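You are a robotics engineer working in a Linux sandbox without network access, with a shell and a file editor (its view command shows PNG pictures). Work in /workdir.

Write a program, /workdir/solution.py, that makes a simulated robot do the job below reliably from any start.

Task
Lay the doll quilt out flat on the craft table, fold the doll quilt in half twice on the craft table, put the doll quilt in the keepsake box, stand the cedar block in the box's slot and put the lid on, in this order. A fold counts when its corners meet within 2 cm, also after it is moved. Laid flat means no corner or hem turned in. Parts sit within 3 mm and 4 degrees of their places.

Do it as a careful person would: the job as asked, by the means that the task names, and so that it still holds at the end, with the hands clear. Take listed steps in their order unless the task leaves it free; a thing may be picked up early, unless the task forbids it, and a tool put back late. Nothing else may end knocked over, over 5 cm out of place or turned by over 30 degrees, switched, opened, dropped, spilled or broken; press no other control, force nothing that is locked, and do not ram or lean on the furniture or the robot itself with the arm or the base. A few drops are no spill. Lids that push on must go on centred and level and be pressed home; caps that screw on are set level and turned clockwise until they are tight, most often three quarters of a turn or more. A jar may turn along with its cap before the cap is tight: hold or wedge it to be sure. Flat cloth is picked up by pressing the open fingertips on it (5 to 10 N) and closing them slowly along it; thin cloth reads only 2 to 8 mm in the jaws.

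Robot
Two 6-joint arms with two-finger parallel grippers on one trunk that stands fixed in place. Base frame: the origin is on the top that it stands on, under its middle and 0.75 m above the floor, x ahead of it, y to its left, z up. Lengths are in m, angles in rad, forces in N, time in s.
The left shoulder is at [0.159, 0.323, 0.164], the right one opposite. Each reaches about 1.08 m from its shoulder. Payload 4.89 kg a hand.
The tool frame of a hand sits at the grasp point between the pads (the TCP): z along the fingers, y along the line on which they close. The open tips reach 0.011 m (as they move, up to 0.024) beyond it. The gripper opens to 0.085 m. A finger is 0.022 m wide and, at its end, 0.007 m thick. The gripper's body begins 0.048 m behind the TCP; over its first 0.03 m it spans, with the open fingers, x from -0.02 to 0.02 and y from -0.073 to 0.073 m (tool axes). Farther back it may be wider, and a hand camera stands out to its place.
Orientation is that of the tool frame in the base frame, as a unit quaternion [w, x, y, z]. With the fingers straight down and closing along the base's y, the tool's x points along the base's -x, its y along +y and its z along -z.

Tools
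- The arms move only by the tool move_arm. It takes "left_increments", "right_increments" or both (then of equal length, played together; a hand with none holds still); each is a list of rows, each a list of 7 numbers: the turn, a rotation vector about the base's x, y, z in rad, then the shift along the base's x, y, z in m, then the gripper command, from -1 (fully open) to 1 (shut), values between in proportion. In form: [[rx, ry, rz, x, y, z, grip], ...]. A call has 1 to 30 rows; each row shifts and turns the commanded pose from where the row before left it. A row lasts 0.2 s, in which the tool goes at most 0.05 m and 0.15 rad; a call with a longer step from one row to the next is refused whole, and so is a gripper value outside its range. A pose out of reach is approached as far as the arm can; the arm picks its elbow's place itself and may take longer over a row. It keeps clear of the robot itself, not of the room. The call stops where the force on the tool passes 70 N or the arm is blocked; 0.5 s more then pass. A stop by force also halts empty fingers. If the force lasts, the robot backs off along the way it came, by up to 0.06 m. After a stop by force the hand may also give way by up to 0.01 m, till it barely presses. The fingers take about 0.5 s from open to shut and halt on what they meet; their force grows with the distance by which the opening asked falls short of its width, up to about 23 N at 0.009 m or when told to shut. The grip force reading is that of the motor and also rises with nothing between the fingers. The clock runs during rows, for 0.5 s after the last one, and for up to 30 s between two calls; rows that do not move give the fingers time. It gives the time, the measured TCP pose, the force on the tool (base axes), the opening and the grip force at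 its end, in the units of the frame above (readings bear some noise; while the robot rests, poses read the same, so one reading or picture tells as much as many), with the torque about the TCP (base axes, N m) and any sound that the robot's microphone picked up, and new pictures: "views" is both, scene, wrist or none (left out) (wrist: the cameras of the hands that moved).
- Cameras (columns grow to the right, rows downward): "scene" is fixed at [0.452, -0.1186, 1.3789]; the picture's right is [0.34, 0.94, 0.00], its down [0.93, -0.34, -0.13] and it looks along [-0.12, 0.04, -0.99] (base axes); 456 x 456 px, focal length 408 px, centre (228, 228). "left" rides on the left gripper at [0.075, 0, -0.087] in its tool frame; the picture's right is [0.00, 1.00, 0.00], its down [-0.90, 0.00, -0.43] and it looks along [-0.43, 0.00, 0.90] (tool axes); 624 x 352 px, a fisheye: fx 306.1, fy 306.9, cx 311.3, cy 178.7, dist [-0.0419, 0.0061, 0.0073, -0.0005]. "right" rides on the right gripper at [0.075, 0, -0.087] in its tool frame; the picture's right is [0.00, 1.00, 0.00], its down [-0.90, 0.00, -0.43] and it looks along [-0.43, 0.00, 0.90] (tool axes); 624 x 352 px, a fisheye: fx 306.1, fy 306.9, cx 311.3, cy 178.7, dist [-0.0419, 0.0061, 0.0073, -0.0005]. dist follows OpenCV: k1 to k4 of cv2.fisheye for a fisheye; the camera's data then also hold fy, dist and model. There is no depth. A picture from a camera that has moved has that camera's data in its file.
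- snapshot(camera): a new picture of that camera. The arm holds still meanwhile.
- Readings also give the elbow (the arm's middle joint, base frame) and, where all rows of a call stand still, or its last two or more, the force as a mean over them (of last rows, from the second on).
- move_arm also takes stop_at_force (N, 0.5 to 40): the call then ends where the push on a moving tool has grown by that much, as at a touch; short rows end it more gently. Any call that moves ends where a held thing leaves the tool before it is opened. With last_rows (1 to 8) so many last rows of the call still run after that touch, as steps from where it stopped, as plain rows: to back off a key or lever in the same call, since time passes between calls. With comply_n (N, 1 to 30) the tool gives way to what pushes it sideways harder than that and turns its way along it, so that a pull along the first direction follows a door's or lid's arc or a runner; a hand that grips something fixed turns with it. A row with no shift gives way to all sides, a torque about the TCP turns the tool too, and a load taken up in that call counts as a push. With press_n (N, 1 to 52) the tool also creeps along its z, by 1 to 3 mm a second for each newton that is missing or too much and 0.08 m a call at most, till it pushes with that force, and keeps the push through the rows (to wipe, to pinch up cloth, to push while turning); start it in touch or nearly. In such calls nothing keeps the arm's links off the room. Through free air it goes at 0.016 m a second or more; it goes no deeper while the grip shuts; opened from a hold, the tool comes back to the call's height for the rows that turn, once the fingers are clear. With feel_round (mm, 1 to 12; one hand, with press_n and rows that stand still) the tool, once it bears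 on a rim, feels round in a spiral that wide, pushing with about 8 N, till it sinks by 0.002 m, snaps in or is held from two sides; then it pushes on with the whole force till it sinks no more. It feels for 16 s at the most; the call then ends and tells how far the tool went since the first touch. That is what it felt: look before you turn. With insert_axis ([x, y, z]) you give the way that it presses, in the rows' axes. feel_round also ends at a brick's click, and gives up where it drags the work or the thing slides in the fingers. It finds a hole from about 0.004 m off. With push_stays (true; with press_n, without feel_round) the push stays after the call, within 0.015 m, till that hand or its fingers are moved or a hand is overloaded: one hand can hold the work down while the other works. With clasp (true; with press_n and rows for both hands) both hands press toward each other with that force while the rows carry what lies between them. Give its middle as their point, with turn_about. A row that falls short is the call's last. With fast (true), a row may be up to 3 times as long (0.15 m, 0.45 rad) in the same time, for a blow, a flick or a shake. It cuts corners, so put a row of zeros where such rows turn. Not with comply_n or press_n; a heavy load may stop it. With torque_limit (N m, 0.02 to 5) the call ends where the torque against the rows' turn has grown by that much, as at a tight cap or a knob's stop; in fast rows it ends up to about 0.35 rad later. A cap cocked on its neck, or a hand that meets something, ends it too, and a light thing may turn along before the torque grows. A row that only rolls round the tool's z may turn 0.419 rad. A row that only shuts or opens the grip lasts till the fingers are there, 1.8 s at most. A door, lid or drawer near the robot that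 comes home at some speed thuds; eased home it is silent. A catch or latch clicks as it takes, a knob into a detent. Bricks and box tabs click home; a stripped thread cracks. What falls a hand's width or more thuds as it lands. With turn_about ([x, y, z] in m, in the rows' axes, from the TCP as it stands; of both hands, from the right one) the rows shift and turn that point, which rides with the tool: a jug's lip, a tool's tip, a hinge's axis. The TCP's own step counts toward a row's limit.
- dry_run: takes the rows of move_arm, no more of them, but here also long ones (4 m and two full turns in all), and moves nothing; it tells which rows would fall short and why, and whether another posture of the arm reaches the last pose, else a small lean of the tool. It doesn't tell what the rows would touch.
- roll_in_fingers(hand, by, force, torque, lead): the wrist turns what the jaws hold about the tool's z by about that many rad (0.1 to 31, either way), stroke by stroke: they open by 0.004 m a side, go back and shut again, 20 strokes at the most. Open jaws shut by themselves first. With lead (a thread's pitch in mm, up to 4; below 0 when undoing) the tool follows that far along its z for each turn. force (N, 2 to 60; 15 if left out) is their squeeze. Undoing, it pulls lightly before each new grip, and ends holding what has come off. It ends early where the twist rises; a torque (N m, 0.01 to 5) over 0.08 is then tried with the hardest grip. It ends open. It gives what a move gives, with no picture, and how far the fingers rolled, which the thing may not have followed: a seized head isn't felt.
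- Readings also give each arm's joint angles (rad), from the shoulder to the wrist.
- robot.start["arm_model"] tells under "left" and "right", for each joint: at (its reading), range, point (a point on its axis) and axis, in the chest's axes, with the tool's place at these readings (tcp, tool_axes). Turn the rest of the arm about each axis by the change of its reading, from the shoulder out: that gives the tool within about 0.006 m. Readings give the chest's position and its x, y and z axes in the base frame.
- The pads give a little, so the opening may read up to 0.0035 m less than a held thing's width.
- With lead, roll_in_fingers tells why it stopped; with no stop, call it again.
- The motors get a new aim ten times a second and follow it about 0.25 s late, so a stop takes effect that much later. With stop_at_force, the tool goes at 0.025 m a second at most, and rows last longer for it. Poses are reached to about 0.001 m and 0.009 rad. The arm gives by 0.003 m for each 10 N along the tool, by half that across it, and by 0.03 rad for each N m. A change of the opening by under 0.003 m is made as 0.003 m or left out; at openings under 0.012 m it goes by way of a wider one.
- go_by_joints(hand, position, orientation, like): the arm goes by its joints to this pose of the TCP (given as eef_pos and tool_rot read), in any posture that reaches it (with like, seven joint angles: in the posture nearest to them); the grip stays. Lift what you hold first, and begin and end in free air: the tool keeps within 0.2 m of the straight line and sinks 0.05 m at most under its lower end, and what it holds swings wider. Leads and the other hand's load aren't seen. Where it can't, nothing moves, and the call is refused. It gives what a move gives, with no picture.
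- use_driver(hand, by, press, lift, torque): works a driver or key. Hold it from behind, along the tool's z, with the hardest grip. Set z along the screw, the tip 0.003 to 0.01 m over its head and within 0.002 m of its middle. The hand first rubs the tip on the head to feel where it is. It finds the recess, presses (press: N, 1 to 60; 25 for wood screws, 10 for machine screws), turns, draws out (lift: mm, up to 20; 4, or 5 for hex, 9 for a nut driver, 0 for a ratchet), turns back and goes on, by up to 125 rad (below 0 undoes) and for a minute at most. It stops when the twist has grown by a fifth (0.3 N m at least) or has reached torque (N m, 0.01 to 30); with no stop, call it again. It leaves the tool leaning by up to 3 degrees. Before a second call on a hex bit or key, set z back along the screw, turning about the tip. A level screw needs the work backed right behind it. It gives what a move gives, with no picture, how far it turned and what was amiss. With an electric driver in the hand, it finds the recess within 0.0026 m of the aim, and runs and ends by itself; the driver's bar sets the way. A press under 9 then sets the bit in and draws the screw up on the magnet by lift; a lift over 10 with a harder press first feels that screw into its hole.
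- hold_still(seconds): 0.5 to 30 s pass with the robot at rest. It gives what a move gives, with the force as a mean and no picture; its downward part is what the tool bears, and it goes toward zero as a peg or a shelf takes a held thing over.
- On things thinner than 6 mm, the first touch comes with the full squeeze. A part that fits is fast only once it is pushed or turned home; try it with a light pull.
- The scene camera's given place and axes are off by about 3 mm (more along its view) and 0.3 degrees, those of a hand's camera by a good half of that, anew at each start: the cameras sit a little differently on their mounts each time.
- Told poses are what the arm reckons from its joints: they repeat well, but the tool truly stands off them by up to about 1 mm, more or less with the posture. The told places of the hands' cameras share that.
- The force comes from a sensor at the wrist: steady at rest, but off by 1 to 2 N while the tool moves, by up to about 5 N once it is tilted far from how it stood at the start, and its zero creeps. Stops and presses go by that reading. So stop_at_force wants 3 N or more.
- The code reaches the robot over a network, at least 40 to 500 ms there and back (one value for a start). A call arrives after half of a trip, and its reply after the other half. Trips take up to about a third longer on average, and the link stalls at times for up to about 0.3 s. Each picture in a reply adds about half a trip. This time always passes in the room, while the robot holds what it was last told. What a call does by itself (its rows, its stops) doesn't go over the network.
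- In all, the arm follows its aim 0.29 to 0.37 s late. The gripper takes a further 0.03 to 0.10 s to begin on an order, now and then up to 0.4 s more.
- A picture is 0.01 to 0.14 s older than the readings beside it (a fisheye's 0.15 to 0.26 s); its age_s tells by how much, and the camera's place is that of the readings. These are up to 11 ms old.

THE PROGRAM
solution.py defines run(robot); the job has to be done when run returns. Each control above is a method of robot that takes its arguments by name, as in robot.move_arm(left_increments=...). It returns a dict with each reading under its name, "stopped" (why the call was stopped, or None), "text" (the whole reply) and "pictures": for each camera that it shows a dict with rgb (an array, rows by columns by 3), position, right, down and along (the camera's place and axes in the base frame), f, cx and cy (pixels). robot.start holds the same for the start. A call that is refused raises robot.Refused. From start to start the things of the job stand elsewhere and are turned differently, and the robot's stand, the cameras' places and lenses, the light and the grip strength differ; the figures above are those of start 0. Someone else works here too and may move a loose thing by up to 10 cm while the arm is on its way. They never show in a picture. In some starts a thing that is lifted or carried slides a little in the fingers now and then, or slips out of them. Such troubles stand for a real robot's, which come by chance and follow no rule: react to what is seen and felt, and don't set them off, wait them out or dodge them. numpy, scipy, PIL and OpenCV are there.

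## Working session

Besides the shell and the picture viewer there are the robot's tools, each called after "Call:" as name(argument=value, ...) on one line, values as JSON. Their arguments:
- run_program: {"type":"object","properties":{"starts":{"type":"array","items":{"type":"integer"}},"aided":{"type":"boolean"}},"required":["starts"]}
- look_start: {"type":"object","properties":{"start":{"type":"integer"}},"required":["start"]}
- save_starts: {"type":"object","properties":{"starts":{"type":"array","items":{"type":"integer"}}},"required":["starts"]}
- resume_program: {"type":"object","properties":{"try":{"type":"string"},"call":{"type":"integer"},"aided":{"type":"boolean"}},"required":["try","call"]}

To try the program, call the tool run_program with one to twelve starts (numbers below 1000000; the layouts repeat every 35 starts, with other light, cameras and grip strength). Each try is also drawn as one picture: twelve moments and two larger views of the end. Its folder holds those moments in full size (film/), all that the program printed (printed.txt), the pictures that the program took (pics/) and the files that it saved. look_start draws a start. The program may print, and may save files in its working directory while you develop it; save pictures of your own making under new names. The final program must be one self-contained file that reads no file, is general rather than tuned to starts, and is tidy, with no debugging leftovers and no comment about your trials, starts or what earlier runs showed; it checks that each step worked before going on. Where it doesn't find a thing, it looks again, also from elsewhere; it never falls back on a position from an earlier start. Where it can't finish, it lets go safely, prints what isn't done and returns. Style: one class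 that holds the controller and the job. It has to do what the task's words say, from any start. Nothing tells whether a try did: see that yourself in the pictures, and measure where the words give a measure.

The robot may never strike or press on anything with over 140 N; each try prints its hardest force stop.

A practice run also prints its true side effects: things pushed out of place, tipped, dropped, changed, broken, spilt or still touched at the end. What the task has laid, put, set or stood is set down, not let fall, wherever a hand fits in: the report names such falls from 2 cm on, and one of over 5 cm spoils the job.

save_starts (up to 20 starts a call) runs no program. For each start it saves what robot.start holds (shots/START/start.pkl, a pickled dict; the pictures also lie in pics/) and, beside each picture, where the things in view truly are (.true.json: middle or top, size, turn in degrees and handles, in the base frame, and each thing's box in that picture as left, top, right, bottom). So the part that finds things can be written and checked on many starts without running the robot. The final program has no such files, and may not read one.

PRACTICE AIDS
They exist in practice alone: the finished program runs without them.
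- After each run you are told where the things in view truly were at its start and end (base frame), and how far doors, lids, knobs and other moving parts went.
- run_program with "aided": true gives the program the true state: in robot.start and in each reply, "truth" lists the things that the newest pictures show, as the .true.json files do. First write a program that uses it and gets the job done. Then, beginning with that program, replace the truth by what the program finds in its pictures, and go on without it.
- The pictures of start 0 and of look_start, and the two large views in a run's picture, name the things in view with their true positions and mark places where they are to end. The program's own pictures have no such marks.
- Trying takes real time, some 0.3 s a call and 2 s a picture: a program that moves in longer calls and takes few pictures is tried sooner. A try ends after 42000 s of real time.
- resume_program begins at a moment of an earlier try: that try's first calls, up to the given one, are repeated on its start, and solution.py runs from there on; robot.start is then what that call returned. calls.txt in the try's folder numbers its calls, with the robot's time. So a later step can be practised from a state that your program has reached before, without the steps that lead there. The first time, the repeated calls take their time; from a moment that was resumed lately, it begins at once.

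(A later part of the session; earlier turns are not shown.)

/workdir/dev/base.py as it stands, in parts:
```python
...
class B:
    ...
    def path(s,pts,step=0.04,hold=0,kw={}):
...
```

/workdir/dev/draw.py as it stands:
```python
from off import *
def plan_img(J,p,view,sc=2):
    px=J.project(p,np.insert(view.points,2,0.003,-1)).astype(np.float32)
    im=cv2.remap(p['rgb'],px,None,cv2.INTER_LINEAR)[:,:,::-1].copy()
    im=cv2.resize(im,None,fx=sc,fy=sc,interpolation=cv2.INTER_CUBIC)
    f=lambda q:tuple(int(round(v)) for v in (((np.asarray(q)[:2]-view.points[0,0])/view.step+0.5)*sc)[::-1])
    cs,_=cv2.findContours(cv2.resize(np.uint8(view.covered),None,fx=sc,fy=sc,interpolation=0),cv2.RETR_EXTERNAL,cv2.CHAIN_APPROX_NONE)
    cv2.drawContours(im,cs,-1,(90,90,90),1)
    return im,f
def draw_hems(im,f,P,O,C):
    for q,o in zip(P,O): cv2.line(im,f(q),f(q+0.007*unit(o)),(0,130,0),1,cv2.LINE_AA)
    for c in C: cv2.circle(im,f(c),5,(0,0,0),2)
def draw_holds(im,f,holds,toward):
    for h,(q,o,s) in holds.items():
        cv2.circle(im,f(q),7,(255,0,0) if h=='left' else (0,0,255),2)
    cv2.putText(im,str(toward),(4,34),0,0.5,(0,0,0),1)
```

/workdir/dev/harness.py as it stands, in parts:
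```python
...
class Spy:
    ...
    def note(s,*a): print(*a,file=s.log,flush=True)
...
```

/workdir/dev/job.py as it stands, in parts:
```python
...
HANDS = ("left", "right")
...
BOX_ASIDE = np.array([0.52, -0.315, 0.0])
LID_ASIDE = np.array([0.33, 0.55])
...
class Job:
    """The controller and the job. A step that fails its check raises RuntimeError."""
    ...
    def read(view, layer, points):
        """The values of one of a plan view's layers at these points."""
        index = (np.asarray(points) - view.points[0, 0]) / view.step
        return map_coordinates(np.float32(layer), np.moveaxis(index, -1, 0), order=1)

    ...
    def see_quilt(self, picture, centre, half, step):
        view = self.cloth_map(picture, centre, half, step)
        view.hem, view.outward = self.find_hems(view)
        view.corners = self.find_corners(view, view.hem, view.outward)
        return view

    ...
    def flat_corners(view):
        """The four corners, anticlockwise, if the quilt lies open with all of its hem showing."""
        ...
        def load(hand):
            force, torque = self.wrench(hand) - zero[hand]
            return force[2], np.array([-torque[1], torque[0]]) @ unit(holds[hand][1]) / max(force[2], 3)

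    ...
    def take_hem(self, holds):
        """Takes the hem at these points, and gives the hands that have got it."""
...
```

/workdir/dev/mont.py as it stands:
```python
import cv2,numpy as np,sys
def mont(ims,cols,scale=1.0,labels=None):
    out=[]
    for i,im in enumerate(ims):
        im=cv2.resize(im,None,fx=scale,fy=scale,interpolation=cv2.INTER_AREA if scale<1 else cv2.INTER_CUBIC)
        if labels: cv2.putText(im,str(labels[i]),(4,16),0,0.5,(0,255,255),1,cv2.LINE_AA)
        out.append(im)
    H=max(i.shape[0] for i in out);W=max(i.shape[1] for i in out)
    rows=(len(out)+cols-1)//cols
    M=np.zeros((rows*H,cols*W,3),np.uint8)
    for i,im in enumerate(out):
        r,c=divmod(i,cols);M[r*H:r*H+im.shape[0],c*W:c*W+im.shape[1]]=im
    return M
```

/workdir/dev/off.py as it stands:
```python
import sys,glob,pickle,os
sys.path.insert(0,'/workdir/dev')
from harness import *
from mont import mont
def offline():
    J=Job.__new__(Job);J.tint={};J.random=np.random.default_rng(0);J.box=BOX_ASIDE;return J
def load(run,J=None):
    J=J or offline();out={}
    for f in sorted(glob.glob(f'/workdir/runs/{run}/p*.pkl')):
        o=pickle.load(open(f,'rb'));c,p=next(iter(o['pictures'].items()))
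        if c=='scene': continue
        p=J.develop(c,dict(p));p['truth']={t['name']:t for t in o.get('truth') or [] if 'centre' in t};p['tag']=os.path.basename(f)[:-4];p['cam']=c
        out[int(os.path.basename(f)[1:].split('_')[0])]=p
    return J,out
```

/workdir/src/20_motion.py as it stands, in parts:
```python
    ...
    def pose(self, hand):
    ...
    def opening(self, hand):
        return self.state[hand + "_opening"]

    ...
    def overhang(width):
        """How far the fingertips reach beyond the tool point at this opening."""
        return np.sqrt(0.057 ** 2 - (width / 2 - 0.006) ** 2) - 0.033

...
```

Call:
run_program(starts=[1,6,10,21,28,33], aided=true)

```text
start 1: the program ran to its end; ended at 376 s after 150 calls; force stops 0; side effects: none; picture: runs/072_start1/film.png
truly, at the start (base frame, m): doll quilt middle [0.391, 0.134, 0.024], its own corners [[0.407, 0.106, 0.001], [0.487, 0.204, 0.023], [0.358, 0.219, 0.001], [0.285, 0.031, 0.002]], 23% lying open; craft table top [0.29, 0.1, 0.0], turned 90.0 degrees; keepsake box top [0.494, -0.281, 0.006], turned 90.0 degrees; keepsake box middle [0.475, -0.281, 0.032], turned 90.0 degrees; cedar block middle [0.635, 0.458, 0.03], turned 162.0 degrees; keepsake box lid middle [0.374, 0.485, 0.022], turned 79.0 degrees; cedar block board middle [0.622, 0.445, 0.004], turned 83.0 degrees
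truly, at the end (base frame, m): doll quilt middle [0.373, 0.187, 0.004], its own corners [[0.621, 0.231, 0.004], [0.367, 0.335, 0.007], [0.169, 0.217, 0.001], [0.399, -0.065, 0.003]], 86% lying open; craft table top [0.29, 0.1, 0.0], turned 90.0 degrees; keepsake box top [0.521, -0.296, 0.006], turned 179.0 degrees; keepsake box middle [0.521, -0.315, 0.032], turned 179.0 degrees; cedar block middle [0.635, 0.458, 0.03], turned 162.0 degrees; keepsake box lid middle [0.374, 0.485, 0.022], turned 79.0 degrees; cedar block board middle [0.622, 0.445, 0.004], turned 83.0 degrees
Spreading the quilt again: stopped in row 12 (left hand): the held thing left the tool; the commanded pose is now the measured one

start 6: the program ran to its end; ended at 335 s after 132 calls; force stops 0; side effects: none; picture: runs/072_start6/film.png
truly, at the start (base frame, m): doll quilt middle [0.513, 0.026, 0.021], its own corners [[0.524, -0.013, 0.001], [0.612, 0.051, 0.006], [0.565, 0.143, 0.001], [0.413, -0.085, 0.013]], 30% lying open; craft table top [0.34, 0.05, 0.0], turned 90.0 degrees; keepsake box top [0.505, -0.27, 0.006], turned -7.0 degrees; keepsake box middle [0.507, -0.251, 0.032], turned -7.0 degrees; cedar block middle [0.693, 0.288, 0.027], turned 126.0 degrees; keepsake box lid middle [0.428, 0.441, 0.022], turned 105.0 degrees
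truly, at the end (base frame, m): doll quilt middle [0.509, 0.046, 0.013], its own corners [[0.594, -0.008, 0.004], [0.49, 0.082, 0.016], [0.456, -0.018, 0.026], [0.629, 0.109, 0.001]], 32% lying open; craft table top [0.34, 0.05, 0.0], turned 90.0 degrees; keepsake box top [0.519, -0.332, 0.006], turned -1.0 degrees; keepsake box middle [0.52, -0.313, 0.032], turned -1.0 degrees; cedar block middle [0.693, 0.288, 0.027], turned 126.0 degrees; keepsake box lid middle [0.33, 0.55, 0.022], turned 90.0 degrees
Spreading the quilt again: a hand did not reach its pose
Spreading the quilt again: a hand did not reach its pose

start 10: the program ran to its end; ended at 347 s after 125 calls; force stops 0; side effects: none; picture: runs/072_start10/film.png
truly, at the start (base frame, m): doll quilt middle [0.353, 0.1, 0.023], its own corners [[0.377, 0.071, 0.001], [0.442, 0.181, 0.033], [0.361, 0.223, 0.001], [0.324, 0.015, 0.003]], 26% lying open; craft table top [0.29, 0.1, 0.0], turned 90.0 degrees; keepsake box top [0.469, -0.134, 0.006], turned 168.0 degrees; keepsake box middle [0.465, -0.153, 0.032], turned 168.0 degrees; cedar block middle [0.619, 0.358, 0.028], turned -51.0 degrees; keepsake box lid middle [0.372, 0.475, 0.022], turned -163.0 degrees; cedar block board middle [0.625, 0.421, 0.004], turned 95.0 degrees
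truly, at the end (base frame, m): doll quilt middle [0.45, 0.04, 0.012], its own corners [[0.404, 0.074, 0.001], [0.585, 0.1, 0.001], [0.222, 0.087, 0.01], [0.519, 0.05, 0.005]], 33% lying open; craft table top [0.29, 0.1, 0.0], turned 90.0 degrees; keepsake box top [0.522, -0.286, 0.006], turned 176.0 degrees; keepsake box middle [0.52, -0.305, 0.032], turned 176.0 degrees; cedar block middle [0.619, 0.358, 0.028], turned -51.0 degrees; keepsake box lid middle [0.372, 0.475, 0.022], turned -163.0 degrees

start 21: the program ran to its end; ended at 348 s after 149 calls; force stops 1, the hardest at 71 N; side effects: none; picture: runs/072_start21/film.png
truly, at the start (base frame, m): doll quilt middle [0.422, 0.058, 0.022], its own corners [[0.437, 0.019, 0.001], [0.509, 0.132, 0.001], [0.433, 0.197, 0.014], [0.334, -0.059, 0.002]], 27% lying open; craft table top [0.34, 0.05, 0.0], turned 90.0 degrees; keepsake box top [0.476, -0.249, 0.006], turned -84.0 degrees; keepsake box middle [0.495, -0.247, 0.032], turned -84.0 degrees; cedar block middle [0.697, 0.37, 0.03], turned 172.0 degrees; keepsake box lid middle [0.471, 0.289, 0.022], turned 6.0 degrees; cedar block board middle [0.669, 0.372, 0.004], turned 93.0 degrees
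truly, at the end (base frame, m): doll quilt middle [0.477, 0.039, 0.006], its own corners [[0.509, 0.273, 0.001], [0.22, 0.056, 0.005], [0.583, 0.031, 0.009], [0.636, -0.07, 0.001]], 63% lying open; craft table top [0.34, 0.05, 0.0], turned 90.0 degrees; keepsake box top [0.52, -0.334, 0.006], turned 0.0 degrees; keepsake box middle [0.52, -0.315, 0.032], turned 0.0 degrees; cedar block middle [0.697, 0.37, 0.03], turned 172.0 degrees; keepsake box lid middle [0.384, 0.445, 0.022], turned 4.0 degrees
Trying again: stopped in row 16 (left hand): the held thing left the tool; the commanded pose is now the measured one

start 28: the program ran to its end; ended at 318 s after 130 calls; force stops 0; side effects: none; picture: runs/072_start28/film.png
truly, at the start (base frame, m): doll quilt middle [0.355, 0.069, 0.024], its own corners [[0.38, 0.041, 0.001], [0.452, 0.135, 0.012], [0.328, 0.18, 0.001], [0.336, -0.036, 0.002]], 21% lying open; craft table top [0.29, 0.1, 0.0], turned 90.0 degrees; keepsake box top [0.483, -0.188, 0.006], turned 92.0 degrees; keepsake box middle [0.464, -0.189, 0.032], turned 92.0 degrees; cedar block middle [0.547, 0.337, 0.009], turned -62.0 degrees; keepsake box lid middle [0.352, 0.474, 0.022], turned 102.0 degrees
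truly, at the end (base frame, m): doll quilt middle [0.41, 0.068, 0.006], its own corners [[0.234, -0.031, 0.012], [0.531, -0.111, 0.001], [0.596, 0.221, 0.006], [0.312, 0.131, 0.006]], 68% lying open; craft table top [0.29, 0.1, 0.0], turned 90.0 degrees; keepsake box top [0.521, -0.287, 0.006], turned 176.0 degrees; keepsake box middle [0.52, -0.306, 0.032], turned 176.0 degrees; cedar block middle [0.547, 0.337, 0.009], turned -62.0 degrees; keepsake box lid middle [0.352, 0.474, 0.022], turned 102.0 degrees
Spreading the quilt again: a hand did not reach its pose

start 33: the program ran to its end; ended at 318 s after 119 calls; force stops 0; side effects: none; picture: runs/072_start33/film.png
truly, at the start (base frame, m): doll quilt middle [0.399, 0.094, 0.021], its own corners [[0.416, 0.063, 0.001], [0.49, 0.186, 0.006], [0.415, 0.185, 0.018], [0.318, -0.018, 0.002]], 30% lying open; craft table top [0.34, 0.05, 0.0], turned 90.0 degrees; keepsake box top [0.569, -0.223, 0.006], turned 82.0 degrees; keepsake box middle [0.55, -0.22, 0.032], turned 82.0 degrees; cedar block middle [0.718, 0.287, 0.009], turned 26.0 degrees; keepsake box lid middle [0.41, 0.416, 0.022], turned -39.0 degrees; cedar block board middle [0.676, 0.361, 0.004], turned 79.0 degrees
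truly, at the end (base frame, m): doll quilt middle [0.584, 0.082, 0.019], its own corners [[0.627, 0.032, 0.001], [0.591, 0.165, 0.001], [0.655, 0.001, 0.004], [0.451, 0.194, 0.026]], 25% lying open; craft table top [0.34, 0.05, 0.0], turned 90.0 degrees; keepsake box top [0.521, -0.339, 0.006], turned 3.0 degrees; keepsake box middle [0.52, -0.32, 0.032], turned 3.0 degrees; cedar block middle [0.718, 0.287, 0.009], turned 26.0 degrees; keepsake box lid middle [0.328, 0.549, 0.022], turned 0.0 degrees
Spreading the quilt again: a hand did not reach its pose
Spreading the quilt again: stopped in row 6 (left hand): the held thing left the tool; the commanded pose is now the measured one
Spreading the quilt again: stopped in row 14 (left hand): the held thing left the tool; the commanded pose is now the measured one
Spreading the quilt again: a hand did not reach its pose
```

```bash
cd /workdir && cat > dev/surveys.py <<'E'
import sys;sys.path.insert(0,'/workdir/dev')
from draw import *
import re
# surveys.py RUN cols scale [starts]
runs=sorted(glob.glob(f'/workdir/runs/{sys.argv[1]}_*'),key=lambda d:int(re.search(r'start(\d+)',d).group(1)))
if len(sys.argv)>4: runs=[r for r in runs if r.split('start')[1] in sys.argv[4].split(',')]
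cols=int(sys.argv[2]);ims=[];lab=[]
for run in runs:
    J,P=load(os.path.basename(run));k=0
    for n,p in P.items():
        if 'survey' not in p['tag']: continue
        v=J.see_quilt(p,WORK,(0.29,0.25),0.002);im,f=plan_img(J,p,v,float(sys.argv[3]));draw_hems(im,f,v.hem,v.outward,v.corners)
        if os.path.exists(f'{run}/k{n:02d}.pkl'): draw_holds(im,f,*pickle.load(open(f'{run}/k{n:02d}.pkl','rb')))
        q=p['truth'].get('doll quilt')
        if q:
            for c in q['own_corners']: cv2.drawMarker(im,f(c),(255,0,255),cv2.MARKER_CROSS,8)
        ims.append(im);lab.append(f"{run.split('start')[1]}:{n} {q and q['lies_open']} {'FLAT' if J.flat_corners(v) is not None else ''}");k+=1
    while len(runs)>1 and len(ims)%cols and os.environ.get('PAD'): ims.append(0*ims[0]);lab.append('')
cv2.imwrite('/workdir/viz/a.png',mont(ims,cols,1,lab))
E
PAD=1 python dev/surveys.py 072 6 1; for s in 1 6 33; do echo == $s; cut -c1-170 runs/072_start$s/log.txt; done
```

```text
== 1
survey 7 82.7 (0.23, 0.069) corners 1 flat False
  confirmed right [-0.05  0.11] -6
  edge {'right': [-0.3, 4.8, 7.5, -30.7]}
  pinched {'right': 0.0024}
  spread 0
survey 9 141.7 (0.38, 0.039) corners 0 flat False
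  confirmed left [-4.443 -0.457] 8
  confirmed right [-3.829  0.504] -22
  edge {'left': [-2.4, 1.8, 8.7, 13.3], 'right': [-3.0, 2.2, 10.4, 8.8]}
  pinched {'left': 0.0024, 'right': 0.0024}
  spread 0.3011112252972313
survey 12 218.4 (0.9, 0.023) corners 3 flat False
  confirmed left [-3.039  0.398] 4
  confirmed right [-0.911 -0.04 ] -5
  edge {'left': [-2.2, 2.4, 9.6, 17.2], 'right': [-1.6, 2.7, 9.2, 6.6]}
  pinched {'left': 0.006, 'right': 0.0039}
  spread 0.3047019855530974
survey 15 286.8 (0.93, 0.022) corners 3 flat False
  confirmed left [-4.263 -0.674] -3
  confirmed right [-10.016  -0.483] 6
  edge {'left': [-2.8, 1.9, 9.1, 19.6], 'right': [-5.0, 1.8, 8.5, 17.8]}
  pinched {'left': 0.0003, 'right': 0.0027}
   stopped 17 close stopped in row 12 (left hand): the held thing left the tool; the commanded pose is now the measured one
survey 21 (0.86, 0.027) False
== 6
survey 5 81.6 (0.3, 0.061) corners 1 flat False
  confirmed left [-0.189  0.457] 0
  confirmed right [2.343 3.171] 0
  edge {'left': [-2.8, 1.7, 9.8, 29.8], 'right': [-2.9, 2.1, 9.0, 20.9]}
  pinched {'left': 0.0029, 'right': 0.0025}
  spread 0.2563023605041514
survey 8 156.6 (0.88, 0.027) corners 3 flat False
  confirmed left [-3.424  3.133] -6
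  confirmed right [4.064 2.969] 9
  edge {'left': [-4.2, 2.4, 9.5, 10.7], 'right': [-2.5, 2.6, 8.9, 8.5]}
  pinched {'left': 0.0, 'right': 0.0}
   stopped 10 close stopped in row 2 (left hand): the held thing left the tool; the commanded pose is now the measured one
survey 11 206.5 (0.88, 0.027) corners 2 flat False
  confirmed left [-4.799  0.904] 5
  confirmed right [2.884 3.451] 2
  edge {'left': [-3.8, 2.9, 8.7, 9.1], 'right': [-2.1, 1.9, 8.7, 23.1]}
  pinched {'left': 0.0, 'right': 0.0029}
   stopped 13 close stopped in row 2 (left hand): the held thing left the tool; the commanded pose is now the measured one
  spread 0
   ! 13 close right hand out of reach, approached as far as the arm can: row 20 (row 20: joint 3 at its end (1 is at the shoulder); short by 0.005 m and 0.0 rad)
survey 14 273.9 (0.32, 0.056) corners 0 flat False
  confirmed left [0.058 0.159] -5
  confirmed right [0.095 0.724] -15
  edge {'left': [-2.5, 2.0, 11.0, 18.6], 'right': [0.6, 2.7, 8.5, 11.9]}
   stopped 16 close stopped in row 1 (left hand): the held thing left the tool; the commanded pose is now the measured one
  pinched {'left': 0.0, 'right': 0.0015}
  spread 0
   ! 16 close right hand out of reach, approached as far as the arm can: row 19 (row 19: joint 3 at its end (1 is at the shoulder); short by 0.005 m and 0.0 rad)
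survey 17 (0.32, 0.04) False
== 33
survey 6 93.1 (0.3, 0.063) corners 2 flat False
  confirmed right [3.938 0.116] 4
  edge {'right': [-0.9, 2.2, 10.6, 22.0]}
  pinched {'right': 0.0038}
  spread 0
   ! 7 close right hand out of reach, approached as far as the arm can: row 23 (row 23: joint 3 at its end (1 is at the shoulder); short by 0.004 m and 0.0 rad)
survey 8 159.0 (0.3, 0.05) corners 1 flat False
  confirmed left [-0.076  0.681] 8
  confirmed right [0.189 2.159] 2
  edge {'left': [-3.2, 2.5, 9.6, 15.2], 'right': [-1.9, 1.8, 9.5, 16.5]}
  pinched {'left': 0.0007, 'right': 0.0018}
   stopped 10 close stopped in row 6 (left hand): the held thing left the tool; the commanded pose is now the measured one
survey 11 221.1 (0.31, 0.046) corners 1 flat False
  confirmed left [-2.364 -1.294] -8
  confirmed right [-2.247  8.692] -2
  edge {'left': [-2.0, 4.4, 9.3, -0.7], 'right': [-3.5, 3.0, 10.3, 6.2]}
  pinched {'left': 0.0018, 'right': 0.0046}
   stopped 13 close stopped in row 14 (left hand): the held thing left the tool; the commanded pose is now the measured one
survey 14 283.0 (0.25, 0.058) corners 1 flat False
  confirmed left [ 0.88  -0.299] -11
  confirmed right [-5.513  9.549] 22
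   ! 16 close right hand out of reach, approached as far as the arm can: row 3 (row 3: joint 6 at its end (1 is at the shoulder); short by 0.012 m and 0.105 rad)
survey 17 (0.25, 0.058) False
```

View /workdir/viz/a.png

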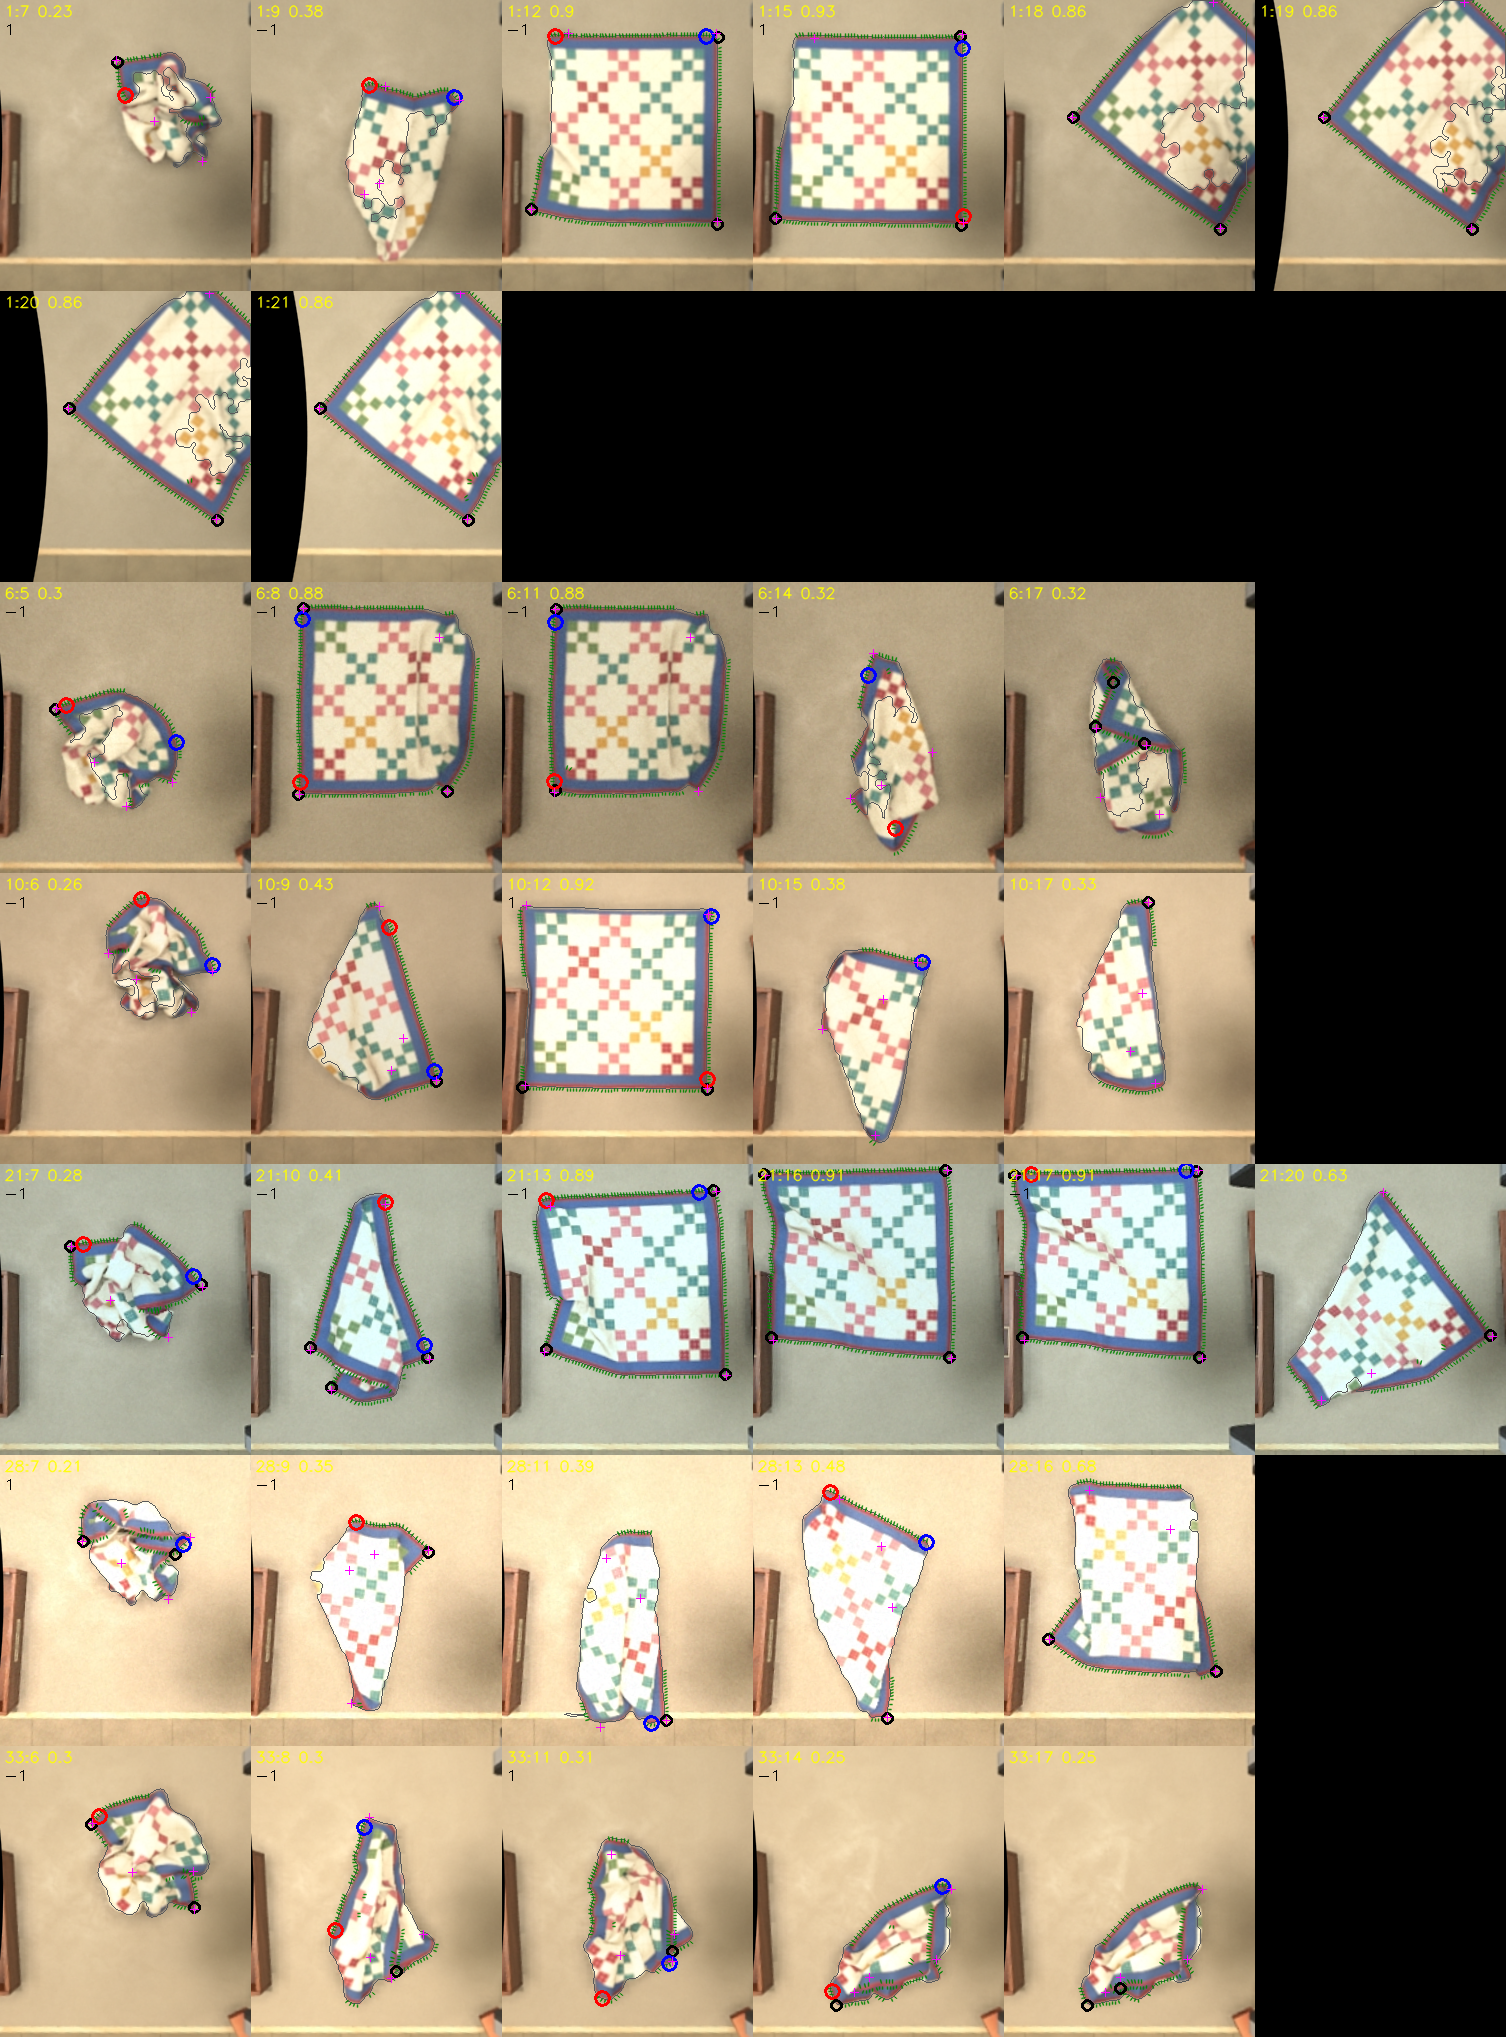

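```bash
cd /workdir && for s in 10 21 28; do echo == $s; cut -c1-150 runs/072_start$s/log.txt | grep -v confirmed; done; for s in 1 6 10 21; do echo $s $(grep snapshot runs/072_start$s/calls.txt | cut -d' ' -f1 | tr '\n' ' '); done
```

```text
== 10
survey 6 67.8 (0.26, 0.066) corners 0 flat False
  edge {'left': [-2.3, 2.4, 8.3, 9.2], 'right': [-2.1, 2.9, 7.8, 8.9]}
   stopped 8 close stopped in row 3 (right hand): the held thing left the tool; the commanded pose is now the measured one
  pinched {'left': 0.0032, 'right': 0.0}
  spread 0
survey 9 138.9 (0.43, 0.053) corners 1 flat False
  edge {'left': [-3.6, 1.7, 9.1, 19.2], 'right': [-3.5, 1.7, 11.4, 0.1]}
  pinched {'left': 0.0021, 'right': 0.0025}
  spread 0.3147051477176692
survey 12 218.8 (0.92, 0.021) corners 2 flat False
  edge {'left': [-2.9, 2.6, 9.6, 11.4], 'right': [-4.3, 2.2, 8.7, 14.6]}
  pinched {'left': 0.0025, 'right': 0.0}
   stopped 14 close stopped in row 2 (right hand): the held thing left the tool; the commanded pose is now the measured one
  spread 0
survey 15 290.0 (0.38, 0.038) corners 0 flat False
  edge {'left': [-0.4, 3.4, 5.5, 13.6]}
  pinched {'left': 0.0029}
  spread 0
survey 17 (0.33, 0.051) False
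== 21
   stopped 4  stopped in row 16 (left hand): the held thing left the tool; the commanded pose is now the measured one
survey 7 88.5 (0.28, 0.058) corners 2 flat False
  edge {'left': [-2.5, 1.9, 7.6, 19.2], 'right': [-2.8, 1.9, 7.6, 21.7]}
  pinched {'left': 0.0026, 'right': 0.0}
  spread 0
survey 10 150.0 (0.41, 0.034) corners 3 flat False
  edge {'left': [-3.0, 1.8, 10.4, 17.6], 'right': [-3.1, 2.8, 9.9, 2.9]}
  pinched {'left': 0.0023, 'right': 0.0023}
  spread 0.32460001540357325
survey 13 217.0 (0.89, 0.031) corners 3 flat False
  edge {'left': [-1.5, 2.8, 9.1, 1.7], 'right': [-2.5, 1.8, 9.4, 20.8]}
  pinched {'left': 0.0023, 'right': 0.0116}
  spread 0.33340005998799704
survey 17 286.4 (0.91, 0.027) corners 4 flat False
  edge {'left': [-3.1, 2.0, 9.5, 10.5], 'right': [-0.5, 2.1, 10.3, 18.7]}
   stopped 19 close stopped in row 6 (left hand): the force on the tool passed its limit at 71 N (the readings are from after the stop); the
  pinched {'left': 0.0023, 'right': 0.0}
  spread 0
survey 20 (0.63, 0.032) False
== 28
survey 7 101.9 (0.21, 0.073) corners 2 flat False
  edge {'left': [1.4, 2.8, 10.0, 6.5]}
  pinched {'left': 0.002}
  spread 0
survey 9 150.4 (0.35, 0.039) corners 1 flat False
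  edge {'right': [-1.2, 3.0, 8.5, 9.7]}
  pinched {'right': 0.002}
  spread 0
   ! 10 close right hand out of reach, approached as far as the arm can: row 22 (row 22: joint 3 at its end (1 is at the shoulder); short by 0.006 m a
survey 11 201.8 (0.39, 0.05) corners 1 flat False
  edge {'left': [-3.3, 4.5, 9.0, -27.3]}
  pinched {'left': 0.0083}
  spread 0
survey 13 251.7 (0.48, 0.032) corners 1 flat False
  edge {'left': [-3.2, 1.6, 10.9, 18.0], 'right': [-0.0, 3.1, 2.4, -32.6]}
  pinched {'left': 0.0036, 'right': 0.0032}
  spread 0.21030059438812815
survey 16 (0.68, 0.027) False
1 5 13 16 25 29 32 35 39 58 62 64 86 89 91 113 116 118 137 141 145 149
6 5 14 18 29 32 36 38 60 63 65 80 83 85 106 109 111 132
10 5 8 17 21 24 27 31 33 51 55 57 79 82 84 104 107 125
21 5 14 18 21 32 36 39 43 45 65 69 71 93 96 98 120 124 127 129 149
```

```bash
cd /workdir && cat > dev/pinch.py <<'E'
from harness import *
def resume(robot):
    R=Spy(robot);J=Job(R);J.box=BOX_ASIDE;J.lid=np.array([*LID_ASIDE,0])
    for h in HANDS: J.jaw[h]=0 if J.opening(h)<0.012 else J.opening(h)
    run=open('/workdir/dev/tintrun').read().strip()
    import off
    J.tint=off.load(run)[0].tint
    return R,J
def watch(J,hands):
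    play=J.play
    def p(steps,**k):
        r=play(steps,**k)
        J.robot.note('    ',*[f"{h[0]} z{J.pose(h)[2]*1000-J.overhang(J.opening(h))*1000:.1f} lean{np.round(J.pose(h)[4:],1)} f{J.state[h+'_wrist_force']} t{J.state[h+'_torque']} w{J.opening(h)}" for h in hands])
        for h in hands: J.robot.snapshot(camera=h)
        return r
    J.play=p
E
echo 072_start6 > dev/tintrun
cat > solution.py <<'E'
import sys;sys.path.insert(0,'/workdir/dev')
from pinch import *
@guarded
def run(robot):
    R,J=resume(robot)
    holds,toward=pickle.load(open('/workdir/runs/072_start6/k08.pkl','rb'))
    pe=J.pinch_edges
    def f(h):
        R.note(h,R.truth['doll quilt']['own_corners']);watch(J,HANDS);pe(h)
    J.pinch_edges=f
    J.take_hem(holds)
    print(open('log.txt').read())
E
```

```text
(no output)
```

Call:
resume_program(try="runs/072_start6", call=60, aided=true)

```text
start 6: the program ran to its end; ended at 205 s after 39 calls; force stops 0; side effects: doll quilt is still touched; picture: runs/073_start6/film.png
truly, at the start (base frame, m): doll quilt middle [0.513, 0.026, 0.021], its own corners [[0.524, -0.013, 0.001], [0.612, 0.051, 0.006], [0.565, 0.143, 0.001], [0.413, -0.085, 0.013]], 30% lying open; craft table top [0.34, 0.05, 0.0], turned 90.0 degrees; keepsake box top [0.505, -0.27, 0.006], turned -7.0 degrees; keepsake box middle [0.507, -0.251, 0.032], turned -7.0 degrees; cedar block middle [0.693, 0.288, 0.027], turned 126.0 degrees; keepsake box lid middle [0.428, 0.441, 0.022], turned 105.0 degrees
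truly, at the end (base frame, m): doll quilt middle [0.4, 0.075, 0.005], its own corners [[0.581, -0.103, 0.001], [0.582, 0.192, 0.001], [0.275, 0.175, 0.001], [0.227, -0.071, 0.031]], 86% lying open; craft table top [0.34, 0.05, 0.0], turned 90.0 degrees; keepsake box top [0.519, -0.332, 0.006], turned -1.0 degrees; keepsake box middle [0.52, -0.313, 0.032], turned -1.0 degrees; cedar block middle [0.693, 0.288, 0.027], turned 126.0 degrees; keepsake box lid middle [0.33, 0.55, 0.022], turned 90.0 degrees; cedar block board middle [0.668, 0.349, 0.004], turned 94.0 degrees
  confirmed left [-3.732  2.776] -2
  confirmed right [4.032 2.517] 9
{'left': (array([ 0.233, -0.097]), np.float64(-99.99841118249174), np.float64(-9.99841118249175)), 'right': (array([ 0.567, -0.101]), np.float64(-88.12701012822801), np.float64(181.872989871772))} [[0.589, -0.106, 0.001], [0.582, 0.192, 0.001], [0.275, 0.175, 0.001], [0.216, -0.098, 0.001]]
     l z35.1 lean[-0.7 -4. ] f[-0.3, -0.4, -0.2] t[0.08, -0.03, 0.0] w0.0336 r z35.3 lean[ 0.1 -4.4] f[0.0, -0.3, 0.5] t[0.04, 0.0, 0.02] w0.0344
     l z1.6 lean[-0.6 -3.7] f[-0.5, -1.2, 0.8] t[0.04, -0.08, -0.01] w0.034 r z35.4 lean[ 0.1 -4.4] f[0.1, -0.6, 0.4] t[0.08, 0.01, 0.02] w0.0344
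     l z1.6 lean[-0.6 -4. ] f[-0.8, -0.3, 0.3] t[0.06, -0.12, -0.01] w0.0336 r z1.9 lean[ 0.1 -4.4] f[0.2, -0.5, 1.5] t[0.02, 0.02, 0.02] w0.0344
     l z1.1 lean[-0.7 -3.5] f[-2.2, -0.3, 6.3] t[-0.02, -0.04, 0.0] w0.034 r z1.9 lean[ 0.1 -4.2] f[-1.4, -0.6, 7.8] t[-0.12, 0.12, 0.0] w0.0348
     l z1.0 lean[-0.6 -3.2] f[-3.1, -0.4, 6.6] t[-0.01, -0.04, -0.02] w0.034 r z1.8 lean[-0.1 -3.8] f[1.1, -0.9, 7.1] t[-0.08, 0.07, 0.02] w0.0348
     l z0.8 lean[-0.5 -3.1] f[-3.4, -0.8, 8.6] t[-0.06, 0.0, -0.02] w0.0344 r z1.5 lean[-0.1 -3.2] f[-0.3, -1.2, 9.9] t[-0.16, 0.0, 0.0] w0.0348
     l z0.6 lean[-0.4 -2.7] f[-2.8, -0.2, 12.0] t[-0.03, 0.05, -0.02] w0.0344 r z1.4 lean[-0.2 -2.9] f[0.1, -1.4, 10.1] t[-0.1, 0.03, 0.02] w0.0348
  edge {'left': [-3.8, 2.4, 12.2, 10.0], 'right': [-3.2, 2.1, 9.6, 14.5]}
     l z1.1 lean[-1.2 -5.8] f[-2.1, -6.4, 10.2] t[-0.18, -0.02, 0.02] w0.0127 r z1.3 lean[ 0.2 -5.5] f[-2.6, -6.3, 11.4] t[-0.19, 0.03, -0.01] w0.0137
     l z1.0 lean[-1.  -6.6] f[0.0, 0.0, 9.6] t[0.26, -0.08, -0.04] w0.0021 r z1.4 lean[-0.4 -6.2] f[0.9, -2.2, 7.9] t[0.04, 0.05, 0.01] w0.0
   stopped 20 close stopped in row 2 (right hand): the held thing left the tool; the commanded pose is now the measured one
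     l z2.0 lean[-0.1 -0.3] f[0.1, 0.2, 0.6] t[0.04, -0.03, 0.0] w0.0021 r z2.8 lean[0.3 0. ] f[-0.1, 0.0, 0.1] t[0.01, -0.01, -0.01] w0.0
  pinched {'left': 0.0021, 'right': 0.0}
     l z31.9 lean[-0.1 -0.2] f[0.2, -0.2, -0.1] t[0.07, 0.01, -0.01] w0.0021 r z33.0 lean[0.3 0. ] f[-0.1, 0.2, 0.4] t[-0.05, -0.01, -0.01] w0.0
```

```bash
cd /workdir && cat > dev/crops.py <<'E'
import sys,glob,pickle,os
sys.path.insert(0,'/workdir/dev')
from mont import *
# crops.py RUN cols scale ids [x0 x1 y0 y1]
run=sorted(glob.glob(f'/workdir/runs/{sys.argv[1]}*'))[-1] if sys.argv[1]!='last' else sorted(glob.glob('/workdir/runs/*'))[-1]
x0,x1,y0,y1=[int(v) for v in sys.argv[5:9]] if len(sys.argv)>5 else (202,422,140,320)
ims=[];lab=[]
fs={int(os.path.basename(f)[1:].split('_')[0]):f for f in glob.glob(run+'/p*.pkl')}
for n in (sorted(fs) if sys.argv[4]=='all' else [int(v) for v in sys.argv[4].split(',')]):
    o=pickle.load(open(fs[n],'rb'));c,p=next(iter(o['pictures'].items()))
    ims.append(p['rgb'][y0:y1,x0:x1,::-1].copy());lab.append(os.path.basename(fs[n])[:-4]+' '+c[0])
cv2.imwrite('/workdir/viz/a.png',mont(ims,int(sys.argv[2]),float(sys.argv[3]),lab))
E
python dev/crops.py last 4 1.8 15,17,19,21,16,18,20,22
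```

```text
(no output)
```

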